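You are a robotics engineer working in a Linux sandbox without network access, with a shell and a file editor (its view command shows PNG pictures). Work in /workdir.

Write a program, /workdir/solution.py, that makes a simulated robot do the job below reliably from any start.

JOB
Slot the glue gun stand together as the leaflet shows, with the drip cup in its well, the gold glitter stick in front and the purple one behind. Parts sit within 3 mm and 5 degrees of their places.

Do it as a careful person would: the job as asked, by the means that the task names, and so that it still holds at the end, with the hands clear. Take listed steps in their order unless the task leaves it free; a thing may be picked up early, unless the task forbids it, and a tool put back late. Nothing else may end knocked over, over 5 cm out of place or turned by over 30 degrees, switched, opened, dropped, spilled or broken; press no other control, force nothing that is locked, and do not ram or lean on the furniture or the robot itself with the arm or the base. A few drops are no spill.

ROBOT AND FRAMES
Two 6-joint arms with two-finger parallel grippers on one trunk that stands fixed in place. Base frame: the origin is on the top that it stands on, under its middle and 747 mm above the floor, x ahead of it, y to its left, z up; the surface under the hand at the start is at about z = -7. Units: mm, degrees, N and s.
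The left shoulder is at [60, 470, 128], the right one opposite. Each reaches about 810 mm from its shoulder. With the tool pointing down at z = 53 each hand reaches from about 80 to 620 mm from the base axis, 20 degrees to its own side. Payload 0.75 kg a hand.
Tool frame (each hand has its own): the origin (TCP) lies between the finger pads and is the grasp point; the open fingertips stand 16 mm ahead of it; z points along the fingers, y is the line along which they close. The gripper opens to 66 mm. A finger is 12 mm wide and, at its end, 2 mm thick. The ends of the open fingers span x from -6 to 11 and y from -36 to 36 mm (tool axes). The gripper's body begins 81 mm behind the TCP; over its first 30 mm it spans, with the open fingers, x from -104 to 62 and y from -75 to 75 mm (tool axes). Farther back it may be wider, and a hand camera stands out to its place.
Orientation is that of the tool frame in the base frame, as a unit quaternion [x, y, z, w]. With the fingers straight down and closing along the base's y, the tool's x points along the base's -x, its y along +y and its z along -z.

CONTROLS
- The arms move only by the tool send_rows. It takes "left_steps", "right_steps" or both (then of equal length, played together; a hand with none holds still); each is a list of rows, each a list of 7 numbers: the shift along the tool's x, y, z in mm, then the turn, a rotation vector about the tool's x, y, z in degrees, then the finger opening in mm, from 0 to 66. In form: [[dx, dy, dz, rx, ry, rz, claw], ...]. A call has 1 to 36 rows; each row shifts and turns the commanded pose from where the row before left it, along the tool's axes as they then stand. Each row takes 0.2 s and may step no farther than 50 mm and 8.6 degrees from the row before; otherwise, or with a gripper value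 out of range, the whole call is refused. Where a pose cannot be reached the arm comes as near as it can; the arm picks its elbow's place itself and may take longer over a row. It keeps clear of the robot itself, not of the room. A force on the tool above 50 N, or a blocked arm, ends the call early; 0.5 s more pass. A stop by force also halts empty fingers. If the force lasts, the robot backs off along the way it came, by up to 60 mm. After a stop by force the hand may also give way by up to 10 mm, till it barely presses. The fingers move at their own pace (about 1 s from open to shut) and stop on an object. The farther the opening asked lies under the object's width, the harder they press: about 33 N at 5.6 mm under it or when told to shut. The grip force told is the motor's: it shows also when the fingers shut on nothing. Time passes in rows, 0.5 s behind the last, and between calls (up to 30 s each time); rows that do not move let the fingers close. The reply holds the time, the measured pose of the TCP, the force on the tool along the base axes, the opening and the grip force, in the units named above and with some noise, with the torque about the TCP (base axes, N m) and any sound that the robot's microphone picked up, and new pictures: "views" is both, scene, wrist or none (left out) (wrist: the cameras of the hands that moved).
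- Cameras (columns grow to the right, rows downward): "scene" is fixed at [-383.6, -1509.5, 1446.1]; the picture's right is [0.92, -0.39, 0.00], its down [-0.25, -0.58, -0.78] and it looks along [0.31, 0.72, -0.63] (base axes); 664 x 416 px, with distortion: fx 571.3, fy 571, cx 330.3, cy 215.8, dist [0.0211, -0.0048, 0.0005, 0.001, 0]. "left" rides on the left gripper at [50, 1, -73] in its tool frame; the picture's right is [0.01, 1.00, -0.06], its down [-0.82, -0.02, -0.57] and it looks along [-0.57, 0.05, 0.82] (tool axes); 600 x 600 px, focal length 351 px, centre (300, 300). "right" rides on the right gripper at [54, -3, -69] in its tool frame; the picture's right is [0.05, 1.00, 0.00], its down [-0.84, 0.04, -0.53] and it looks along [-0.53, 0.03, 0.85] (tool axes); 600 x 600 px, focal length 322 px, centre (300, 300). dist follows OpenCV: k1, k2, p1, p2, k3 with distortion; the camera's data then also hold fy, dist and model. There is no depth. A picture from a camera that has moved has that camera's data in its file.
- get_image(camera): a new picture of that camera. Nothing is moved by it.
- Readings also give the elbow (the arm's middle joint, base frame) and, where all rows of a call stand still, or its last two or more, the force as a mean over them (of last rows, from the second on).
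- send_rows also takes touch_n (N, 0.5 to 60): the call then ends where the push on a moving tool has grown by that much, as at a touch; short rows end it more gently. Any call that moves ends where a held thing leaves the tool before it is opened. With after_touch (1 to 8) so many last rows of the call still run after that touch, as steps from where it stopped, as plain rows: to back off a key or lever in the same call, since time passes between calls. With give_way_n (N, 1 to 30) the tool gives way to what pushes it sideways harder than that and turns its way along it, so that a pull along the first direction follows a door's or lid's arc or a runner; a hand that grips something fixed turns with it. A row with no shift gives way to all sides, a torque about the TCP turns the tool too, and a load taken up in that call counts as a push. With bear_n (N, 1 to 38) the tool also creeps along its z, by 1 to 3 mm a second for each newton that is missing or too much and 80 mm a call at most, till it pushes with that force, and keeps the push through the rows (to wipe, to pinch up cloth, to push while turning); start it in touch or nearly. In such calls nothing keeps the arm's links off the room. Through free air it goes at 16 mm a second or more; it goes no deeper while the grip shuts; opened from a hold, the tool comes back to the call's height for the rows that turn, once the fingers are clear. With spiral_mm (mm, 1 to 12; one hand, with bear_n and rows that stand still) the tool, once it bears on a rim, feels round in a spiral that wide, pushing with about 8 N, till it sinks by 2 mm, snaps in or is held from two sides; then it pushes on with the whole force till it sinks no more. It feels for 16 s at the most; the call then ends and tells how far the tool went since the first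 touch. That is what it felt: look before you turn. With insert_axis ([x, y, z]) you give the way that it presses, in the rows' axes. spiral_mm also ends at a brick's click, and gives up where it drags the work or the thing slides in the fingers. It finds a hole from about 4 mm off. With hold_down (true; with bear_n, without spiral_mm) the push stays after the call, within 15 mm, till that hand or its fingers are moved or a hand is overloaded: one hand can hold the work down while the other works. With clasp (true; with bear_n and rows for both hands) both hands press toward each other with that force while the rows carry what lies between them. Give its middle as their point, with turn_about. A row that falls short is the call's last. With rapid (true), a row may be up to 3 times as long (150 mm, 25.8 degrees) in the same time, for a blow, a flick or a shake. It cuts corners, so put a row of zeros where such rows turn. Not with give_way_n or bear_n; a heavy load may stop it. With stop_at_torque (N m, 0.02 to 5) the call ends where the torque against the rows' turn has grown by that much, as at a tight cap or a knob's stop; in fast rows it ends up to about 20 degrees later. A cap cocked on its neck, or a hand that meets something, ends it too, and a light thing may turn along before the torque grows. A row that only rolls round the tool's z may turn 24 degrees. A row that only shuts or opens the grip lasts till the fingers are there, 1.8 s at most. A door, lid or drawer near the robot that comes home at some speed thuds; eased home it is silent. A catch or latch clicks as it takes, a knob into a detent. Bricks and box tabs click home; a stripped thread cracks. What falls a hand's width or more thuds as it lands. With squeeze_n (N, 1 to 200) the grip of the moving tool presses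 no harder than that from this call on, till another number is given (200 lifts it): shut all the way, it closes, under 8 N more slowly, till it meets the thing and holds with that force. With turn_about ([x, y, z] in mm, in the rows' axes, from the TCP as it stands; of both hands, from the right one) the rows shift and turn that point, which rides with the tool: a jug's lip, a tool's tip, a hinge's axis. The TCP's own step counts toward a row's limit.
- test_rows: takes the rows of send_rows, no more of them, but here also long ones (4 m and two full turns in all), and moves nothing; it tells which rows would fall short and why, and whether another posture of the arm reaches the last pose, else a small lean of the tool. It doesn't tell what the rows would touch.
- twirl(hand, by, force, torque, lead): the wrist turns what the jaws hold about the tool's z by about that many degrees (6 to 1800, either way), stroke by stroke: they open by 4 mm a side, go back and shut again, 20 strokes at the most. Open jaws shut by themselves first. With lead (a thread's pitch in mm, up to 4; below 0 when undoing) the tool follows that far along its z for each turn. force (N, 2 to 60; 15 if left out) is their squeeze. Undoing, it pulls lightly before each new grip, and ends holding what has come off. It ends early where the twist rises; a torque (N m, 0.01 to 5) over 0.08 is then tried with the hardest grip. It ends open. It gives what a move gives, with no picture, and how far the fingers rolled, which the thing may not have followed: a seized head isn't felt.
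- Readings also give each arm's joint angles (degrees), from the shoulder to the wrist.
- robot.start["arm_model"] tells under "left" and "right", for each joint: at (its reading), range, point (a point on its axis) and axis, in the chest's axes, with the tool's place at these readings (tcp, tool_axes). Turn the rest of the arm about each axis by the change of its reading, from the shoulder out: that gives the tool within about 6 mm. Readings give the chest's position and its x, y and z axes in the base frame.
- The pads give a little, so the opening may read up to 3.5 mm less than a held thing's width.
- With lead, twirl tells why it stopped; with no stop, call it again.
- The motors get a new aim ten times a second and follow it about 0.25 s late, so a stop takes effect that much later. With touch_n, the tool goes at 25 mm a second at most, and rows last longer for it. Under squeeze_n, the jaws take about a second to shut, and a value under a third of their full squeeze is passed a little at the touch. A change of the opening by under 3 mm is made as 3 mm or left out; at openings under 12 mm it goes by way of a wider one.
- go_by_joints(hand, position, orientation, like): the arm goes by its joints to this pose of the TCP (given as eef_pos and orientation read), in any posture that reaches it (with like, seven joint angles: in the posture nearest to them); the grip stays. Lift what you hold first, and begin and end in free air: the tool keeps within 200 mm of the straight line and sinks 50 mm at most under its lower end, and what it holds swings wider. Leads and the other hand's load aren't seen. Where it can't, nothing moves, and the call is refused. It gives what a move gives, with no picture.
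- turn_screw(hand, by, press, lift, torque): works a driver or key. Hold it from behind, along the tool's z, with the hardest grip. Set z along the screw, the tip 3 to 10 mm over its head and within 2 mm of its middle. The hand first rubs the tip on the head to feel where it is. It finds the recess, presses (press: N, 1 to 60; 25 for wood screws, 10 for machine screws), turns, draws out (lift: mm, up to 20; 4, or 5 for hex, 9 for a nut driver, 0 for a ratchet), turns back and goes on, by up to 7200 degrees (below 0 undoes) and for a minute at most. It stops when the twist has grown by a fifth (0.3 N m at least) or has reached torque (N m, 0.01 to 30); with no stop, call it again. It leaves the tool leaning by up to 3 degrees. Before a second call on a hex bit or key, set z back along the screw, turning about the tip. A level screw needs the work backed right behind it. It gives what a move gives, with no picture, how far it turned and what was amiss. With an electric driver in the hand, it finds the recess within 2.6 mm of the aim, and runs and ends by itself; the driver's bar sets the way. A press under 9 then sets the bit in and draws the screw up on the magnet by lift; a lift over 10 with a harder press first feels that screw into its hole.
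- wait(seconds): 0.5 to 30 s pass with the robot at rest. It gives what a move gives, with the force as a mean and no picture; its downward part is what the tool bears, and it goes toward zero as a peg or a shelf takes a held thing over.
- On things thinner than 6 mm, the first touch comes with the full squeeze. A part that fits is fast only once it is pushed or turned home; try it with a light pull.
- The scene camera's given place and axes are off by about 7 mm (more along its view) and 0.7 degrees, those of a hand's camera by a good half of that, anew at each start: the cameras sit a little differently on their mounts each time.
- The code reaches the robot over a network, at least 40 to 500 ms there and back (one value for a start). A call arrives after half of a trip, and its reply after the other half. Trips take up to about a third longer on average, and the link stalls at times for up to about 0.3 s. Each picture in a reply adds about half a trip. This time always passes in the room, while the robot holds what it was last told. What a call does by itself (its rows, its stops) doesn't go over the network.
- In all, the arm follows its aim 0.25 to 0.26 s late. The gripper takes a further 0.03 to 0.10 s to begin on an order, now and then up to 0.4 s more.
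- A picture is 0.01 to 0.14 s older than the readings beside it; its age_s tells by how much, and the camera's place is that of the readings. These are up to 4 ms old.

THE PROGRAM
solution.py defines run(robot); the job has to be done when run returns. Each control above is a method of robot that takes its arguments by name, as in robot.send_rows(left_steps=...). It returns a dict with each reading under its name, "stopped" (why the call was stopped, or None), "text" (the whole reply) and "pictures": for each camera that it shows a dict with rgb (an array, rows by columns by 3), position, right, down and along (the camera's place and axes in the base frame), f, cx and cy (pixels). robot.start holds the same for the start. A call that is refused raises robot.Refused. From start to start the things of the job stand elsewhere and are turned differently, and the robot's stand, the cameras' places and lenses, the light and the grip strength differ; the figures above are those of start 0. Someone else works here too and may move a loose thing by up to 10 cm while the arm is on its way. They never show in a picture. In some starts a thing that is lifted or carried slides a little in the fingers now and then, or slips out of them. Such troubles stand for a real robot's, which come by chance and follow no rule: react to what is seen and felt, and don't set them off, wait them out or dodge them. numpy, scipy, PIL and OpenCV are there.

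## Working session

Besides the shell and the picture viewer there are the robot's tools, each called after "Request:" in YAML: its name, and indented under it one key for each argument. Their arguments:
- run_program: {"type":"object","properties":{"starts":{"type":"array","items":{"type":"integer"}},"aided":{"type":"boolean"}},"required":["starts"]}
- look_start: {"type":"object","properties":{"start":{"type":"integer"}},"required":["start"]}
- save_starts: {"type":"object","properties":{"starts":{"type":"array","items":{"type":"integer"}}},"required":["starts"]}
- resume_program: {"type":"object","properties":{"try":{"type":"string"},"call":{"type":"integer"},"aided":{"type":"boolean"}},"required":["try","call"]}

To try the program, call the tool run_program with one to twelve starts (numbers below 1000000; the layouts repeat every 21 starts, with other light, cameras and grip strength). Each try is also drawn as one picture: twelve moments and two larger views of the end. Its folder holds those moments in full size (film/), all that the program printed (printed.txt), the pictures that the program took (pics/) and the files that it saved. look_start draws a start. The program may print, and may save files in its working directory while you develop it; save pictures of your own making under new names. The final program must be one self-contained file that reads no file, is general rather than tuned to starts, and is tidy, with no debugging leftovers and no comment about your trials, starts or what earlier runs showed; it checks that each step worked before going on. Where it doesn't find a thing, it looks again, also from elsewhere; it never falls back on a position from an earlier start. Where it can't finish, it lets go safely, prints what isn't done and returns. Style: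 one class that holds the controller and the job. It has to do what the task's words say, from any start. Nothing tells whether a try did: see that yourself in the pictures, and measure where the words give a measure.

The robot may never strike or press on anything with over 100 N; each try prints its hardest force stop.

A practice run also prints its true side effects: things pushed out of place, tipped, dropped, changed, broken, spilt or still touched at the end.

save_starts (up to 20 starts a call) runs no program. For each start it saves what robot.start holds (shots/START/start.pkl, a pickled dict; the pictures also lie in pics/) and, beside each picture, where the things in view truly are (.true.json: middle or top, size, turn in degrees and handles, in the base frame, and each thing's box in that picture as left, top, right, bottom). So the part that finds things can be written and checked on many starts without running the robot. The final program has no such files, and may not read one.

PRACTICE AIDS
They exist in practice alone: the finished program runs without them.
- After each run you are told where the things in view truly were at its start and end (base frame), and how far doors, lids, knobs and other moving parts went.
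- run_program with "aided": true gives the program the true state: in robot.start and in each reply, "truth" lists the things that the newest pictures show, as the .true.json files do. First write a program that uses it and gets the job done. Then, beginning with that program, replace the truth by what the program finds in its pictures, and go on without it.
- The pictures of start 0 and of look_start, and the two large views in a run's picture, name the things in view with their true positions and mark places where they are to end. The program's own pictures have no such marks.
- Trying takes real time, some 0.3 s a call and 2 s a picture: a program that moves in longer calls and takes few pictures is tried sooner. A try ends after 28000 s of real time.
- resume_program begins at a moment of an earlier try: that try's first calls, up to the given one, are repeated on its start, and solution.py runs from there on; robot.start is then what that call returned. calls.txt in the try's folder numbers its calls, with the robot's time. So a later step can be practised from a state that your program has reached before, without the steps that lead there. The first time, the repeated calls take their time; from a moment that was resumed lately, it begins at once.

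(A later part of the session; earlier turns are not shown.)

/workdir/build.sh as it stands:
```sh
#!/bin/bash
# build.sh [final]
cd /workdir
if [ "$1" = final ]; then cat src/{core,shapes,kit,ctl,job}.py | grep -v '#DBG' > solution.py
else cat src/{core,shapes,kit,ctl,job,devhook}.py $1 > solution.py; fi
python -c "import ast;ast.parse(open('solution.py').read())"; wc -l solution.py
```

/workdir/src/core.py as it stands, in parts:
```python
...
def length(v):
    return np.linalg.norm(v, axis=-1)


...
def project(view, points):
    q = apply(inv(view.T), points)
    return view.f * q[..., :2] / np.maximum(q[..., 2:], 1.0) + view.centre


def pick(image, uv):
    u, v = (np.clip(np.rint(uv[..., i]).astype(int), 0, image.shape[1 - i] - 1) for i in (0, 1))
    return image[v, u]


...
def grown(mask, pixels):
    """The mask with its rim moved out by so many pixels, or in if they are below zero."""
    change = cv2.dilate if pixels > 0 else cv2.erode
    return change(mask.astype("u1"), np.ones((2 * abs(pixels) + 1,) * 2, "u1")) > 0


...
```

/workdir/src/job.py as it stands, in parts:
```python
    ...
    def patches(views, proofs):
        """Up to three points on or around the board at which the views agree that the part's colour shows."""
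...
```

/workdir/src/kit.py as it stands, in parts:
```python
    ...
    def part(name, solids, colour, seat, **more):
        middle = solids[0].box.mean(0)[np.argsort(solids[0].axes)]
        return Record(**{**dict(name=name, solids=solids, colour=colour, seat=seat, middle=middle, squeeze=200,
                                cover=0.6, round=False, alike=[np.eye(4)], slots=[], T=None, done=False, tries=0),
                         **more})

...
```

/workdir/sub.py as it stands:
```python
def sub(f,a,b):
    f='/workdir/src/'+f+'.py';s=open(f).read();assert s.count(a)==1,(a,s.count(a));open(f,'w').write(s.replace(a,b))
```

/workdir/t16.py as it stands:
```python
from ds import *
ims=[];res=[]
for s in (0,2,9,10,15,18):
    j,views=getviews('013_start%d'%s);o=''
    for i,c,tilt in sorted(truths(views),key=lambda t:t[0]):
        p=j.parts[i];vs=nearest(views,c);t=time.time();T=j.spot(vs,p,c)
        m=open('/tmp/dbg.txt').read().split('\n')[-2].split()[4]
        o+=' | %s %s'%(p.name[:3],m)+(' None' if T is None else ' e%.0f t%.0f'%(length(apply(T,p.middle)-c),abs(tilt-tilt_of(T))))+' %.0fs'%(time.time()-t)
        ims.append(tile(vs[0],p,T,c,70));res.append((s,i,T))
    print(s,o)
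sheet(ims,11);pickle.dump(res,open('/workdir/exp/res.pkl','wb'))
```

```bash
cd /workdir && python - <<'E'
from sub import sub
sub('job','''        """How well the part at T covers the pixels of its colour around it; fairly, where too few of them tell."""
        met, union = 105, 150
''','''        """How well the part at T covers the pixels of its colour around it. Wood in front of wood gets the doubt."""
        met, union = (110, 150) if part.colour == "wood" else (0, 40)
''')
sub('job','''        return Record(own=own & bare, bare=bare, fixed=fixed, votes=votes)''','''        return Record(own=own & bare, bare=bare, fixed=fixed, likely=likely, votes=votes)''')
sub('job','''        seen = [(pick(proof.votes, uv), pick(view.free, uv))
                for view, proof in zip(views, proofs) for uv in [project(view, grid)]]
        share = sum(np.maximum(votes, 0) for votes, _ in seen) / (sum(free for _, free in seen) + 1)
        score, points = cv2.GaussianBlur(share.astype("f4") ** 3, (0, 0), 3), []
''','''        shows, sees = sum(pick(np.dstack([grown(grown(proof.likely, -1), 7), view.free]), project(view, grid)).T * 1
                          for view, proof in zip(views, proofs))
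        score, points = gaussian_filter((shows / (sees + 1)).T ** 3, (3, 3, 0.7), mode="nearest"), []
''')
sub('job','score.max() > 0.004','score.max() > 0.03')
sub('core','from scipy.spatial import Con','from scipy.ndimage import gaussian_filter\nfrom scipy.spatial import Con')
sub('job','''        points = self.patches(views, proofs)
        for point in points[:2] if around is None else [p for p in points if length(p - around) < 90]:
''','''        for point in self.patches(views, proofs, around):
''')
sub('job','''    def patches(views, proofs):
        """Up to three points on or around the board at which the views agree that the part's colour shows."""''','''    def patches(views, proofs, around=None):
        """Up to two points on or beside the board at which the views agree that the part's colour shows."""''')
sub('job','''        while len(points) < 3 and''','''        if around is not None:
            score[length(grid - around) > 100] = 0
        while len(points) < 2 and''')
E
./build.sh; python t16.py
```

```text
1406 solution.py
0  | bac m0.79 e2 t0 1s | bac m0.84 e180 t75 1s | noz m0.84 e2 t0 0s | bar m0.79 e2 t0 3s | dri m0.78 e1 t0 2s | gol m0.71 e2 t0 2s | pur m0.84 e2 t0 2s
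2  | bac m0.73 e2 t1 2s | bac m0.69 e107 t2 2s | noz m0.83 e1 t0 2s | bar m0.82 e1 t0 2s | dri m0.79 e1 t0 0s | gol m0.60 e5 t6 2s | pur m0.81 e1 t0 0s
9  | bac m0.80 e2 t0 2s | bac m0.51 None 2s | noz m0.87 e1 t0 2s | bar m0.87 e2 t0 2s | dri m0.85 e1 t0 0s | gol m0.75 e1 t0 0s | pur m0.85 e1 t0 2s
10  | bac m0.82 e2 t0 2s | bac m0.75 e112 t0 4s | noz m0.83 e1 t0 2s | bar m0.82 e0 t0 2s | dri m0.79 e1 t0 3s | gol m0.72 e0 t0 2s | pur m0.77 e1 t180 2s
15  | bac m0.70 None 4s | bac m0.77 e0 t0 2s | noz m0.80 e1 t0 2s | bar m0.76 e0 t0 2s | dri m0.73 e1 t0 1s | gol m0.71 e1 t22 2s | pur m0.45 None 3s
18  | bac m0.73 e2 t0 2s | bac m0.71 e85 t0 1s | noz m0.76 e1 t0 2s | bar m0.78 e1 t0 2s | dri m0.74 e2 t0 2s | gol m0.48 None 3s | pur m0.60 e1 t0 2s
```

View /tmp/m.png

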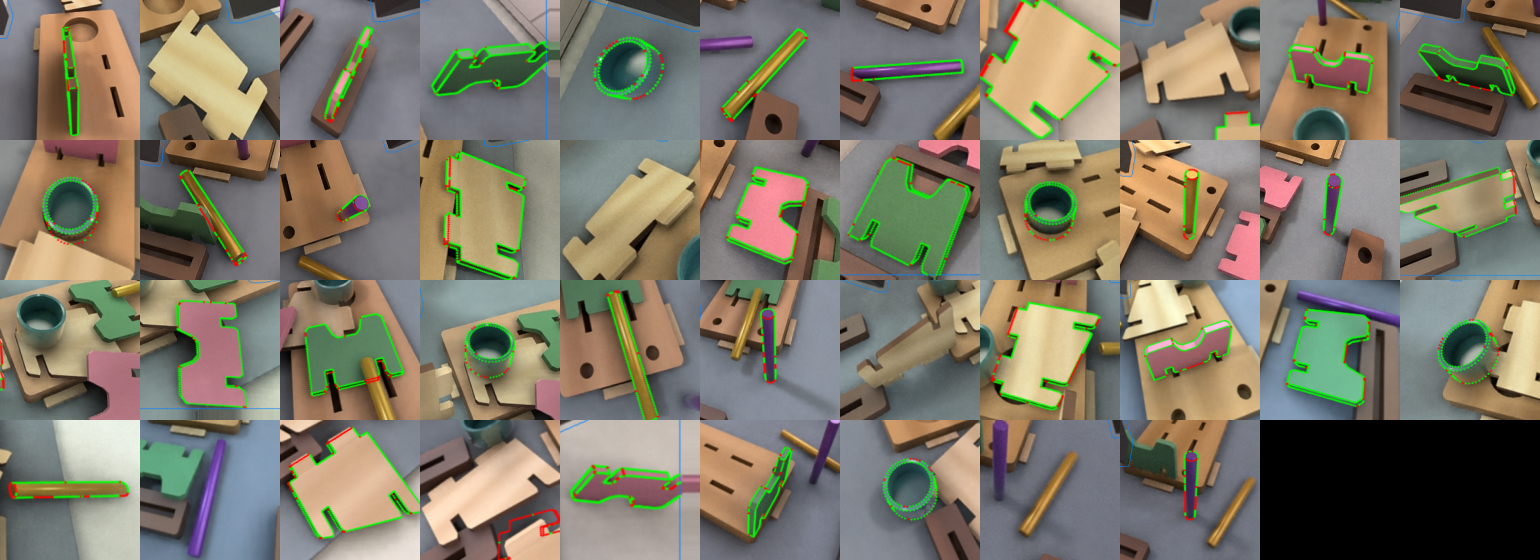

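```bash
cd /workdir && ls && wc -l src/*.py
```

```text
an1.py
an2.py
an3.py
build.sh
cl.py
dbg.txt
dev.py
ds.py
exp
gs.py
jl.py
lg.sh
mont.py
old
pics
rect.py
refine.py
replay.py
runs
shots
show.py
solution.py
src
start0
sub.py
t1.py
t10.py
t11.py
t12.py
t13.py
t14.py
t15.py
t16.py
t17.py
t18.py
t19.py
t2.py
t3.py
t4.py
t5.py
t6.py
t7.py
t8.py
t9.py
view.py
ws.py
xlib.py
  378 src/core.py
  335 src/ctl.py
   35 src/devhook.py
  518 src/job.py
   58 src/kit.py
   82 src/shapes.py
 1406 total
```

```bash
cd /workdir && cat src/core.py src/shapes.py
```

```text
import itertools
from functools import lru_cache
from types import SimpleNamespace as Record

import cv2
import numpy as np
from scipy.ndimage import gaussian_filter
from scipy.spatial import ConvexHull, KDTree
from scipy.spatial.transform import Rotation

DEG = np.pi / 180
BLACK = 0.025  # light level under which contrast is mostly grain


# ---------------------------------------------------------------- poses (4 x 4, mm)

def pose(p=(0, 0, 0), rot=None, yaw=0.0):
    T = np.eye(4)
    T[:3, :3] = turn([0, 0, yaw]) if rot is None else rot
    T[:3, 3] = p
    return T


def turn(degrees):
    return cv2.Rodrigues(np.array(degrees, float) * DEG)[0]


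def turn_of(rot):
    return Rotation.from_matrix(rot[:3, :3]).as_rotvec() / DEG


def tilt_of(T):
    return np.arccos(np.clip(T[2, 2], -1, 1)) / DEG


def inv(T):
    return pose(-T[:3, :3].T @ T[:3, 3], T[:3, :3].T)


def apply(T, points):
    return np.asarray(points, float) @ T[:3, :3].T + T[:3, 3]


def nudged(T, step, about=None):
    """T shifted by step[:3] and turned by step[3:] about a point, all in the outer frame."""
    about = T[:3, 3] if about is None else np.asarray(about, float)
    rot = turn(step[3:]) if len(step) > 3 else np.eye(3)
    return pose(about + step[:3] - rot @ about, rot) @ T


def step_to(goal, T):
    return np.r_[goal[:3, 3] - T[:3, 3], turn_of(goal[:3, :3] @ T[:3, :3].T)]


def length(v):
    return np.linalg.norm(v, axis=-1)


def unit(v):
    return v / (length(v)[..., None] + 1e-12)


# ---------------------------------------------------------------- shapes

def circle(x, y, r, n=32):
    a = np.arange(n) * 2 * np.pi / n
    return np.c_[x + r * np.cos(a), y + r * np.sin(a)]


def oblong(x, y, w, h, r=0.0):
    arc = np.linspace(0, 90, 4) if r else np.zeros(1)
    return np.array([[x + sx * (w / 2 - r) + r * np.cos((a + 90 * i) * DEG),
                      y + sy * (h / 2 - r) + r * np.sin((a + 90 * i) * DEG)]
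                     for i, (sx, sy) in enumerate([(1, 1), (-1, 1), (-1, -1), (1, -1)]) for a in arc])


def prism(outline, low, high, holes=(), axes=(0, 1, 2), gap=2.0):
    """An outline drawn out along axes[2]. Its edges are rows of: point, direction, the two faces' normals, crease."""
    loops = [np.array(outline, float)] + [np.array(hole, float)[::-1] for hole in holes]
    edges = []

    def spread(span):
        n = max(1, round(span / gap))
        return (np.arange(n) + 0.5) / n * span

    for is_hole, loop in enumerate(loops):
        runs = np.roll(loop, -1, 0) - loop
        along = unit(runs)
        out = np.c_[along[:, 1], -along[:, 0]]
        for i, corner in enumerate(loop):
            for level, up in [(high, 1)] if is_hole else [(high, 1), (low, -1)]:
                edges += [[*(corner + s * along[i]), level, *along[i], 0, 0, 0, up, *out[i], 0, 1]
                          for s in spread(length(runs[i]))]
            if out[i - 1] @ along[i] < 0:
                edges += [[*corner, low + s, 0, 0, 1, *out[i - 1], 0, *out[i], 0, out[i - 1] @ out[i] < 0.6]
                          for s in spread(high - low)]
    edges, order = np.array(edges), np.argsort(axes)
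    at, along, face_a, face_b = (edges[:, i:i + 3][:, order] for i in (0, 3, 6, 9))
    return Record(at=at, along=along, face_a=face_a, face_b=face_b, crease=edges[:, 12] > 0, axes=list(axes),
                  starts=np.vstack(loops), runs=np.vstack([np.roll(loop, -1, 0) - loop for loop in loops]),
                  corners=len(loops[0]), box=np.array([[*loops[0].min(0), low], [*loops[0].max(0), high]]))


def skin(solid, n=110):
    """Points spread over a solid's outside, and for each its normal times the area that it stands for."""
    outline, runs, (low, high) = solid.starts[:solid.corners], solid.runs[:solid.corners], solid.box
    shares, size, ends = np.c_[np.arange(n) + 0.5] * [1 / n, 0.618] % 1, high - low, np.cumsum(length(runs))
    way, height = (shares * [ends[-1], size[2]]).T
    i = np.searchsorted(ends, way)
    rows = [[*(end + left * along), low[2] + z, *np.r_[along[1], -along[0], 0] * ends[-1] * size[2] / n]
            for end, along, left, z in zip((outline + runs)[i], unit(runs[i]), way - ends[i], height)]
    rows += [[*xy, z, 0, 0, up * size[0] * size[1] / n] for xy in low[:2] + shares * size[:2]
             if cv2.pointPolygonTest(outline.astype("f4"), xy, False) > 0 for z, up in ((low[2], -1), (high[2], 1))]
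    return np.moveaxis(np.reshape(rows, (-1, 2, 3))[..., np.argsort(solid.axes)], 1, 0)


def blocks(solid, points, eye):
    """Which of the lines of sight from the points to the eye pass through the solid."""
    p, d = points[:, solid.axes], (eye - points)[:, solid.axes] + 1e-9
    bounds = (solid.box[:, None] - p) / d
    enter, leave = np.maximum(bounds.min(0).max(1), 0), np.minimum(bounds.max(0).min(1), 1)
    hit = enter < leave
    if hit.any():
        a = (p + enter[:, None] * d)[hit, None, :2] - solid.starts
        d, e = d[hit, None, :2], solid.runs
        det = e[:, 0] * d[..., 1] - e[:, 1] * d[..., 0] + 1e-12
        on_edge = (a[..., 0] * d[..., 1] - a[..., 1] * d[..., 0]) / det
        on_ray = (a[..., 0] * e[:, 1] - a[..., 1] * e[:, 0]) / det
        crossed = (on_edge >= 0) & (on_edge < 1) & (on_ray > -1e-7)
        hit[hit] = (crossed.sum(1) % 2 == 1) | (crossed & (on_ray < (leave - enter)[hit, None])).any(1)
    return hit


# ---------------------------------------------------------------- fitting shapes to pictures

def project(view, points):
    q = apply(inv(view.T), points)
    return view.f * q[..., :2] / np.maximum(q[..., 2:], 1.0) + view.centre


def pick(image, uv):
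    u, v = (np.clip(np.rint(uv[..., i]).astype(int), 0, image.shape[1 - i] - 1) for i in (0, 1))
    return image[v, u]


def edge_maps(image):
    """How strong an edge each pixel has, for eight directions, at three degrees of blur."""
    image = np.log(cv2.GaussianBlur(image, (0, 0), 0.9) + BLACK)
    gx, gy = (cv2.Sobel(image, -1, *d, scale=1 / 8) for d in ((1, 0), (0, 1)))
    xx, yy, xy = (gx * gx).sum(2), (gy * gy).sum(2), (gx * gy).sum(2)
    size, angle = np.sqrt(xx + yy), np.arctan2(2 * xy, xx - yy)
    size = size ** 2 / (size ** 2 + 0.08 ** 2) * (size / (cv2.dilate(size, np.ones((5, 5))) + 1e-6)) ** 2
    maps = np.dstack([size * np.maximum(np.cos(angle - i * np.pi / 4), 0) ** 2 for i in range(8)])
    return [cv2.GaussianBlur(cv2.dilate(maps, np.ones((n, n))), (0, 0), n / 2) for n in (9, 5, 3)]


def seen_edges(view, body, T, others=()):
    """The edge points of a body at T that the view shows, with their pixels and the normals there."""
    eye = apply(inv(T), view.T[:3, 3])
    rows = []
    for s in body.solids:
        a, b = (((eye - s.at) * n).sum(1) > 0 for n in (s.face_a, s.face_b))
        rows.append(np.c_[s.at, s.along, unit(s.face_a + s.face_b), a ^ b][(a ^ b) | (a & s.crease)])
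    rows = np.vstack(rows)
    at, along, out = apply(T, rows[:, :3]), rows[:, 3:6] @ T[:3, :3].T, rows[:, 6:9] @ T[:3, :3].T
    uv = project(view, at)
    run = project(view, at + along) - uv
    keep = pick(view.free, uv) & (length(run) > 0.25) & (apply(inv(view.T), at)[:, 2] > 15)
    for thing, where in [(body, T)] + [(o, o.T) for o in others if o is not body]:
        back = inv(where)
        for s in thing.solids:
            keep[keep] = ~blocks(s, apply(back, (at + 0.3 * out)[keep]), apply(back, view.T[:3, 3]))
    normal = unit(np.c_[run[:, 1], -run[:, 0]])
    normal *= np.where(((project(view, at + out) - uv) * normal).sum(1) < 0, -1, 1)[:, None]
    return Record(at=at[keep], uv=uv[keep], normal=normal[keep], rim=rows[keep, 9] > 0)


def pixel_rates(view, at, about):
    """Pixels moved per mm of shift and per degree of turn about a point."""
    q = apply(inv(view.T), at)
    rate = np.zeros((len(at), 2, 3))
    rate[:, 0, 0] = rate[:, 1, 1] = 1
    rate[:, :, 2] = -q[:, :2] / q[:, 2:]
    rate = rate * (view.f / q[:, 2, None, None]) @ view.T[:3, :3].T
    return np.dstack([rate, np.cross((at - about)[:, None], rate) * DEG])


def edge_offsets(view, edges, reach):
    """For each edge point, how many pixels along its normal the picture's edge lies, and how clear that is."""
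    s = np.arange(-reach - 1.5, reach + 1.6, 0.5)
    tangent = edges.normal[:, ::-1] * [1, -1]
    line = edges.uv[:, None] + s[:, None] * edges.normal[:, None]
    strips = [cv2.remap(view.image, (line + t * tangent[:, None]).astype("f4"), None, cv2.INTER_CUBIC,
                        borderMode=cv2.BORDER_REPLICATE) for t in (-1.5, 0, 1.5)]
    profile = sum(strips) / 3
    rise = profile[:, 2:] - profile[:, :-2]
    slope, contrast = length(rise), length(rise[:, 1:-1] / (profile[:, 2:-2] + BLACK))
    askew = length(strips[2] - strips[0])[:, 2:-2] / 3
    left, mid, right = slope[:, :-2], slope[:, 1:-1], slope[:, 2:]
    peak = (mid >= left) & (mid > right) & (askew < 0.6 * mid)
    clear = peak * contrast ** 2 / (contrast ** 2 + 0.09 ** 2)
    best = np.arange(len(mid)), np.argmax(clear * contrast ** 0.3 * np.exp(-0.7 * (s[2:-2] / reach) ** 2), 1)
    fine = (left - right)[best] / np.minimum((left - 2 * mid + right)[best], -1e-9) / 4
    return s[2:-2][best[1]] + np.clip(fine, -0.5, 0.5), clear[best]


def rough_steps(views, edges, about, sigma, rng, keep=3):
    """The few steps within sigma that lay the edges best on the pictures' edges: a random search, coarse to fine."""
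    sets = []
    for view, e in zip(views, edges):
        if view.maps is None:
            view.maps = edge_maps(view.image)
        i = rng.permutation(len(e.at))[:200]
        bins = np.rint(np.arctan2(e.normal[i, 1], e.normal[i, 0]) / (np.pi / 8)).astype(int) % 8
        sets.append((view, e.uv[i], pixel_rates(view, e.at[i], about), bins))
    rates = np.vstack([rate.reshape(-1, 6) for _, _, rate, _ in sets])
    if len(rates) < 20:
        return [np.zeros(6)]
    metric = 2 * rates.T @ rates / len(rates)
    steps = np.vstack([np.zeros(6), rng.normal(size=(2500, 6)) * sigma])
    for level, radius in ((0, 6.0), (0, 4.0), (1, 2.5), (1, 1.5), (2, 1.0), (2, 1.0)):
        score = -0.004 * ((steps / sigma) ** 2).sum(1)
        for view, uv, rate, bins in sets:
            px = np.clip(uv[..., None] + rate @ steps.T + 0.5, 0, len(view.free) - 1).astype(int)
            score += view.maps[level][px[:, 1], px[:, 0], bins[:, None]].sum(0) * 2 / len(rates)
        left, best = steps[np.argsort(-score)[:400]], []
        while len(left) and len(best) < 12:
            best.append(left[0])
            d = left - left[0]
            left = left[(d @ metric * d).sum(1) > max(radius, 2.5) ** 2]
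        spread = np.linalg.cholesky(np.linalg.inv(3 * metric / radius ** 2 + np.diag(2 / sigma ** 2)))
        steps = np.vstack([best, np.repeat(best, 60, 0) + rng.normal(size=(60 * len(best), 6)) @ spread.T])
    return best[:keep]


def fit(views, edges_at, about, sigma, rough=True):
    """The rigid motion, of about sigma, that lays edges_at(view, motion) on the edges in the pictures."""
    sigma, about, results = np.array(sigma, float), np.array(about, float), []
    starts = [np.zeros(6)]
    if rough:
        starts = rough_steps(views, [edges_at(v, np.eye(4)) for v in views], about, sigma, np.random.default_rng(0))
    for step in starts:
        for reach, scale in ((5, 2.0), (3, 1.2), (2, 0.7), (2, 0.5)):
            rates, offsets, clear = [np.zeros((0, 6))], [np.zeros(0)], [np.zeros(0)]
            for view in views:
                e = edges_at(view, nudged(np.eye(4), step, about))
                if len(e.at):
                    rates.append((pixel_rates(view, e.at, about + step[:3]) * e.normal[..., None]).sum(1))
                    for store, values in zip((offsets, clear), edge_offsets(view, e, reach)):
                        store.append(values)
            rates, offsets, clear = np.vstack(rates), np.concatenate(offsets), np.concatenate(clear)
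            change = np.zeros(6)
            for _ in range(6):
                weight = clear / (1 + ((offsets - rates @ change) / scale) ** 2) ** 1.5
                normal = (rates.T * weight) @ rates / 2 + np.diag(1 / sigma ** 2)
                change = np.linalg.solve(normal, (rates.T * weight) @ offsets / 2 - step / sigma ** 2)
            step = step + change
        met = (clear * np.exp(-0.5 * (offsets - rates @ change) ** 2 / 0.8 ** 2)).sum()
        results.append(Record(motion=nudged(np.eye(4), step, about), step=step, count=len(clear),
                              match=met / (len(clear) + 10), doubt=np.linalg.inv(normal)))
    return max(results, key=lambda r: r.match - 0.003 * ((r.step / sigma) ** 2).sum())


def fit_body(views, body, T, sigma, others=(), about=(0, 0, 0), rough=True):
    """A body's pose near T; sigma is in mm and degrees along and about the body's own axes."""
    local = [Record(**{**vars(v), "T": inv(T) @ v.T}) for v in views]
    near = [Record(**{**vars(o), "T": inv(T) @ o.T}) for o in others if o is not body]
    result = fit(local, lambda v, motion: seen_edges(v, body, motion, near), about, sigma, rough)
    for view, copy in zip(views, local):
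        view.maps = copy.maps
    result.T = T @ result.motion
    return result


def search_poses(views, votes, body, near):
    """Poses near a point, in any attitude, in which the body covers the most votes in the pictures; best first."""
    rng = np.random.default_rng(0)
    points, areas = skin(body.solids[0])

    def score(rots, middles):
        at, total = (points - body.middle) @ rots.swapaxes(-1, -2) + middles[..., None, :], 0
        for view, vote in zip(views, votes):
            facing = np.einsum("...i,...ij", unit(view.T[:3, 3] - middles), rots) @ areas.T
            total = total + (np.maximum(facing, 0) * pick(vote, project(view, at))).sum(-1)
        return total

    rots, middles = Rotation.from_quat(rng.normal(size=(2000, 4))).as_matrix(), near + rng.normal(size=(2000, 3)) * 4
    best = np.argsort(-score(rots, middles))[:60]
    for spread in np.geomspace(8, 0.8, 22):
        rots, middles = rots[best], middles[best]
        steps = rng.normal(size=(len(rots), 14, 6)) * spread * np.c_[np.arange(14) > 0]
        spins = Rotation.from_rotvec(steps[..., 3:].reshape(-1, 3) * 2 * DEG).as_matrix()
        rots, middles = spins.reshape(-1, 14, 3, 3) @ rots[:, None], middles[:, None] + steps[..., :3]
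        scores = score(rots, middles)
        ranks = np.argsort(-scores.max(1))[:max(len(rots) - 2, 24)]
        best = ranks, scores.argmax(1)[ranks]
    return [pose(middle, rot) @ pose(-body.middle) for rot, middle in zip(rots[best], middles[best])]


def silhouette(view, solids, T):
    mask = np.zeros(view.free.shape, "u1")
    for s in solids:
        a, b = s.starts, s.starts + s.runs
        low, high = (np.full((len(a), 1), level) for level in s.box[:, 2])
        walls = np.stack([np.c_[a, low], np.c_[b, low], np.c_[b, high], np.c_[a, high]], 1)
        walls = apply(T, walls[..., np.argsort(s.axes)])[:s.corners]
        for face in [walls[:, 0], walls[:, 3], *walls]:
            fill(mask, view, face)
    return mask > 0


def fill(mask, view, polygon):
    """Draws what lies in front of the camera of a flat polygon."""
    depth = apply(inv(view.T), polygon)[:, 2] - 5
    if depth.min() < 0:
        pairs = zip(polygon, np.roll(polygon, -1, 0), depth, np.roll(depth, -1))
        polygon = [p for a, b, da, db in pairs
                   for p in [a] * int(da > 0) + ([a + (b - a) * da / (da - db)] if da * db < 0 else [])]
    if len(polygon):
        cv2.fillPoly(mask, [np.rint(project(view, polygon) * 8).astype("i4")], 1, shift=3)


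def grown(mask, pixels):
    """The mask with its rim moved out by so many pixels, or in if they are below zero."""
    change = cv2.dilate if pixels > 0 else cv2.erode
    return change(mask.astype("u1"), np.ones((2 * abs(pixels) + 1,) * 2, "u1")) > 0


# ---------------------------------------------------------------- the arms

def forward(arm, q):
    """The tool's pose at joint angles q, and how it moves with each degree of them."""
    T, axes, points = np.eye(4), [], []
    for axis, point, angle in zip(arm.axes, arm.points, q - arm.zero):
        axes.append(T[:3, :3] @ axis)
        points.append(apply(T, point))
        rot = turn(axis * angle)
        T = T @ pose(point - rot @ point, rot)
    T = T @ arm.home
    return T, np.c_[np.cross(axes, T[:3, 3] - points) * DEG, axes].T


def inverse(arm, T, q):
    """The joint angles near q that bring the tool to T, or None."""
    for _ in range(30):
        now, rates = forward(arm, q)
        error = step_to(T, now)
        if abs(error).max() < 1e-3:
            return q
        change = np.linalg.lstsq(rates, error, rcond=None)[0]
        q = q + change * min(1, 25 / abs(change).max())
        q[2] = max(q[2], 2)
    return None


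def between(a, b, mm, degrees):
    """Evenly spaced poses after a, up to b."""
    step = step_to(b, a)
    n = int(max(length(step[:3]) / mm, length(step[3:]) / degrees)) + 1
    return [nudged(a, step * (i + 1) / n) for i in range(n)]


def hand_pose(p, heading, lean=0.0):
    """A tool that points down with its camera looking toward the heading; lean swings the fingers that way."""
    return pose(p, turn([0, 0, heading]) @ turn([0, 180 - lean, 0]))


def raised(T, mm):
    return nudged(T, [0, 0, mm])


def lifted(T, mm):
    """A tool pose moved as straight up as it can go without moving across what lies between its fingers."""
    return nudged(T, unit([0, 0, 1] - T[2, 1] * T[:3, 1]) * mm)


def drawn_back(T, mm):
    return T @ pose((0, 0, -mm))


# The kit at its nominal size. The stand's frame has its origin in the middle of the base's top,
# x from the well to the sticks' holes, y from the front to the back.
BOARD_Z = -18.0
TABLE_Z = -27.0
WELL = (-64, 0)
STICK_HOLES = [(85, -30), (85, 30)]
SIDE_RACKS = [(-230, -45), (-230, 40)]
REST_RACKS = [(190, -20), (265, -20)]
STICK_RACKS = [(186, 115), (234, 115)]
BASE = [prism(oblong(0, 0, 200, 110, 6), BOARD_Z, 0,
              [circle(*WELL, 24, 48), *(circle(*xy, 6.05, 16) for xy in STICK_HOLES),
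               *(oblong(x, y, w, 6.7) for x, w in ((-7, 20.7), (40, 30.7)) for y in (-22, 22))], gap=2.5)]
RACKS = [*(prism(oblong(x, y, 110, 30, 3), BOARD_Z, -2, [oblong(x - 27, y, 20.7, 6.7), oblong(x + 20, y, 30.7, 6.7)],
                 gap=4) for x, y in SIDE_RACKS),
         *(prism(oblong(*xy, 28, 92, 3), BOARD_Z, -2, [oblong(*xy, 7.2, 77.6)], gap=4) for xy in REST_RACKS),
         prism(oblong(210, 115, 85, 32, 3), BOARD_Z, 0, [circle(*xy, 6.3, 16) for xy in STICK_RACKS], gap=4),
         *(prism(oblong(*cleat), BOARD_Z, -12, gap=5) for cleat in
           ((-105.5, 0, 8, 40), (105.5, 0, 8, 40), (-65, -60.5, 40, 8), (65, 60.5, 40, 8))),
         prism(oblong(0, 40, 840, 310), TABLE_Z, BOARD_Z, gap=14)]
LEAFLET = np.array([[x, 222 + 0.3 * z, z] for x in range(-290, 291, 12) for z in range(-20, 240, 12)])
PAD = np.array([3.0, 0, 11])  # the middle of the pads' ends in the tool frame
FINGER = np.array([[-16.15, 4, -25], [-1.6, 0, 15.75], [8.5, 0, 15.75], [8.5, 1.65, 15.75], [18.55, 25.8, -37.3]])


def plate(outline):
    return [prism(outline, -3, 3, axes=(0, 2, 1), gap=1.5)]


def rest_plate(height, mouth):
    half = [(16.5, 0), (18.5, 3.5), (18.5, 14), (25.5, 14), (25.5, 3.5), (27.5, 0), (38, 0), (38, height - 4),
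            (34, height), (mouth + 9, height), (mouth + 4.2, height - 12), (mouth, height - 16)]
    return plate(half + [(-x, z) for x, z in half[::-1]])


SIDE = plate([(-45, 12), (-37, 12), (-37, 1.7), (-17, 1.7), (-17, 12), (5, 12), (5, 1.7), (35, 1.7), (35, 12), (45, 12),
              (45, 82.8), (43.4, 86), (33, 81.6), (31.5, 78.3), (31.5, 62), (24.5, 62), (24.5, 75.7), (23.1, 79.1),
              (-25.3, 62.1), (-26.5, 58.6), (-26.5, 42), (-33.5, 42), (-33.5, 56.5), (-35.1, 59.8), (-43.7, 56),
              (-45, 52.4)])
NOZZLE_REST = rest_plate(50, 5)
BARREL_REST = rest_plate(56, 9)
CUP = [prism(circle(0, 0, 22.9, 48), 1, 26.1, [circle(0, 0, 19.8, 48)])]
STICK = [prism(circle(0, 0, 5.5, 24), 0, 100, gap=1.5)]

# Hues beside the board's own, as (log red / green, log yellow / blue).
HUES = [("plain", 0, 0), ("plain", 0.15, 0.3), ("plain", 0.3, -0.1), ("wood", 0.55, 0.7), ("wood", 0.5, 1.05),
        ("wood", 0.8, 0.95), ("wood", 0.8, 1.5), ("gold", 0.72, 2.15), ("gold", 0.35, 1.55), ("pink", 1.1, 0.4),
        ("purple", 1.1, -0.7), ("purple", 0.55, -0.5), ("green", -0.6, 0.55), ("teal", -0.45, -0.22),
        ("teal", -1.3, -0.55)]


def hues(image):
    red, green, blue = np.moveaxis(np.log(image + 0.004), -1, 0)
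    return np.stack([red - green, (red + green) / 2 - blue], -1)


def coloured(view, colour):
    return np.array([name == colour for name, *_ in HUES])[view.hue] & view.free


def finger_lines(opening):
    return [FINGER * [1, side, 1] + [0, side * opening / 2, 0] for side in (1, -1)]


@lru_cache(None)
def hand_blocks(opening):
    """The hand as convex blocks in the tool frame, each from two levels of (z, x from, x to, y from, y to)."""
    g = opening / 2
    levels = [[(-68, -30, 24, -76, 76), (-100, -30, 24, -76, 76)], [(-100, -36, 36, -38, 38), (-240, -36, 36, -38, 38)],
              [(-88, -113, -30, -24, 24), (-150, -113, -30, -24, 24)], [(-60, 36, 76, -18, 18), (-95, 20, 76, -18, 18)]]
    for s in (1, -1):
        knuckle = (-37, -21, 19, s * g, s * (g + 26))
        levels += [[(16, -2, 9, s * g, s * (g + 2)), knuckle], [knuckle, (-68, -22, 20, s * g, s * (g + 32))]]
    return [ConvexHull([[x, y, z] for z, x0, x1, y0, y1 in block for x in (x0, x1) for y in (y0, y1)])
            for block in levels]


@lru_cache(None)
def hand_points(opening):
    pairs = np.array([pair for block in hand_blocks(opening) for pair in itertools.combinations(block.points, 2)])
    return np.unique(np.linspace(pairs[:, 0], pairs[:, 1], 7).reshape(-1, 3), axis=0)
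```

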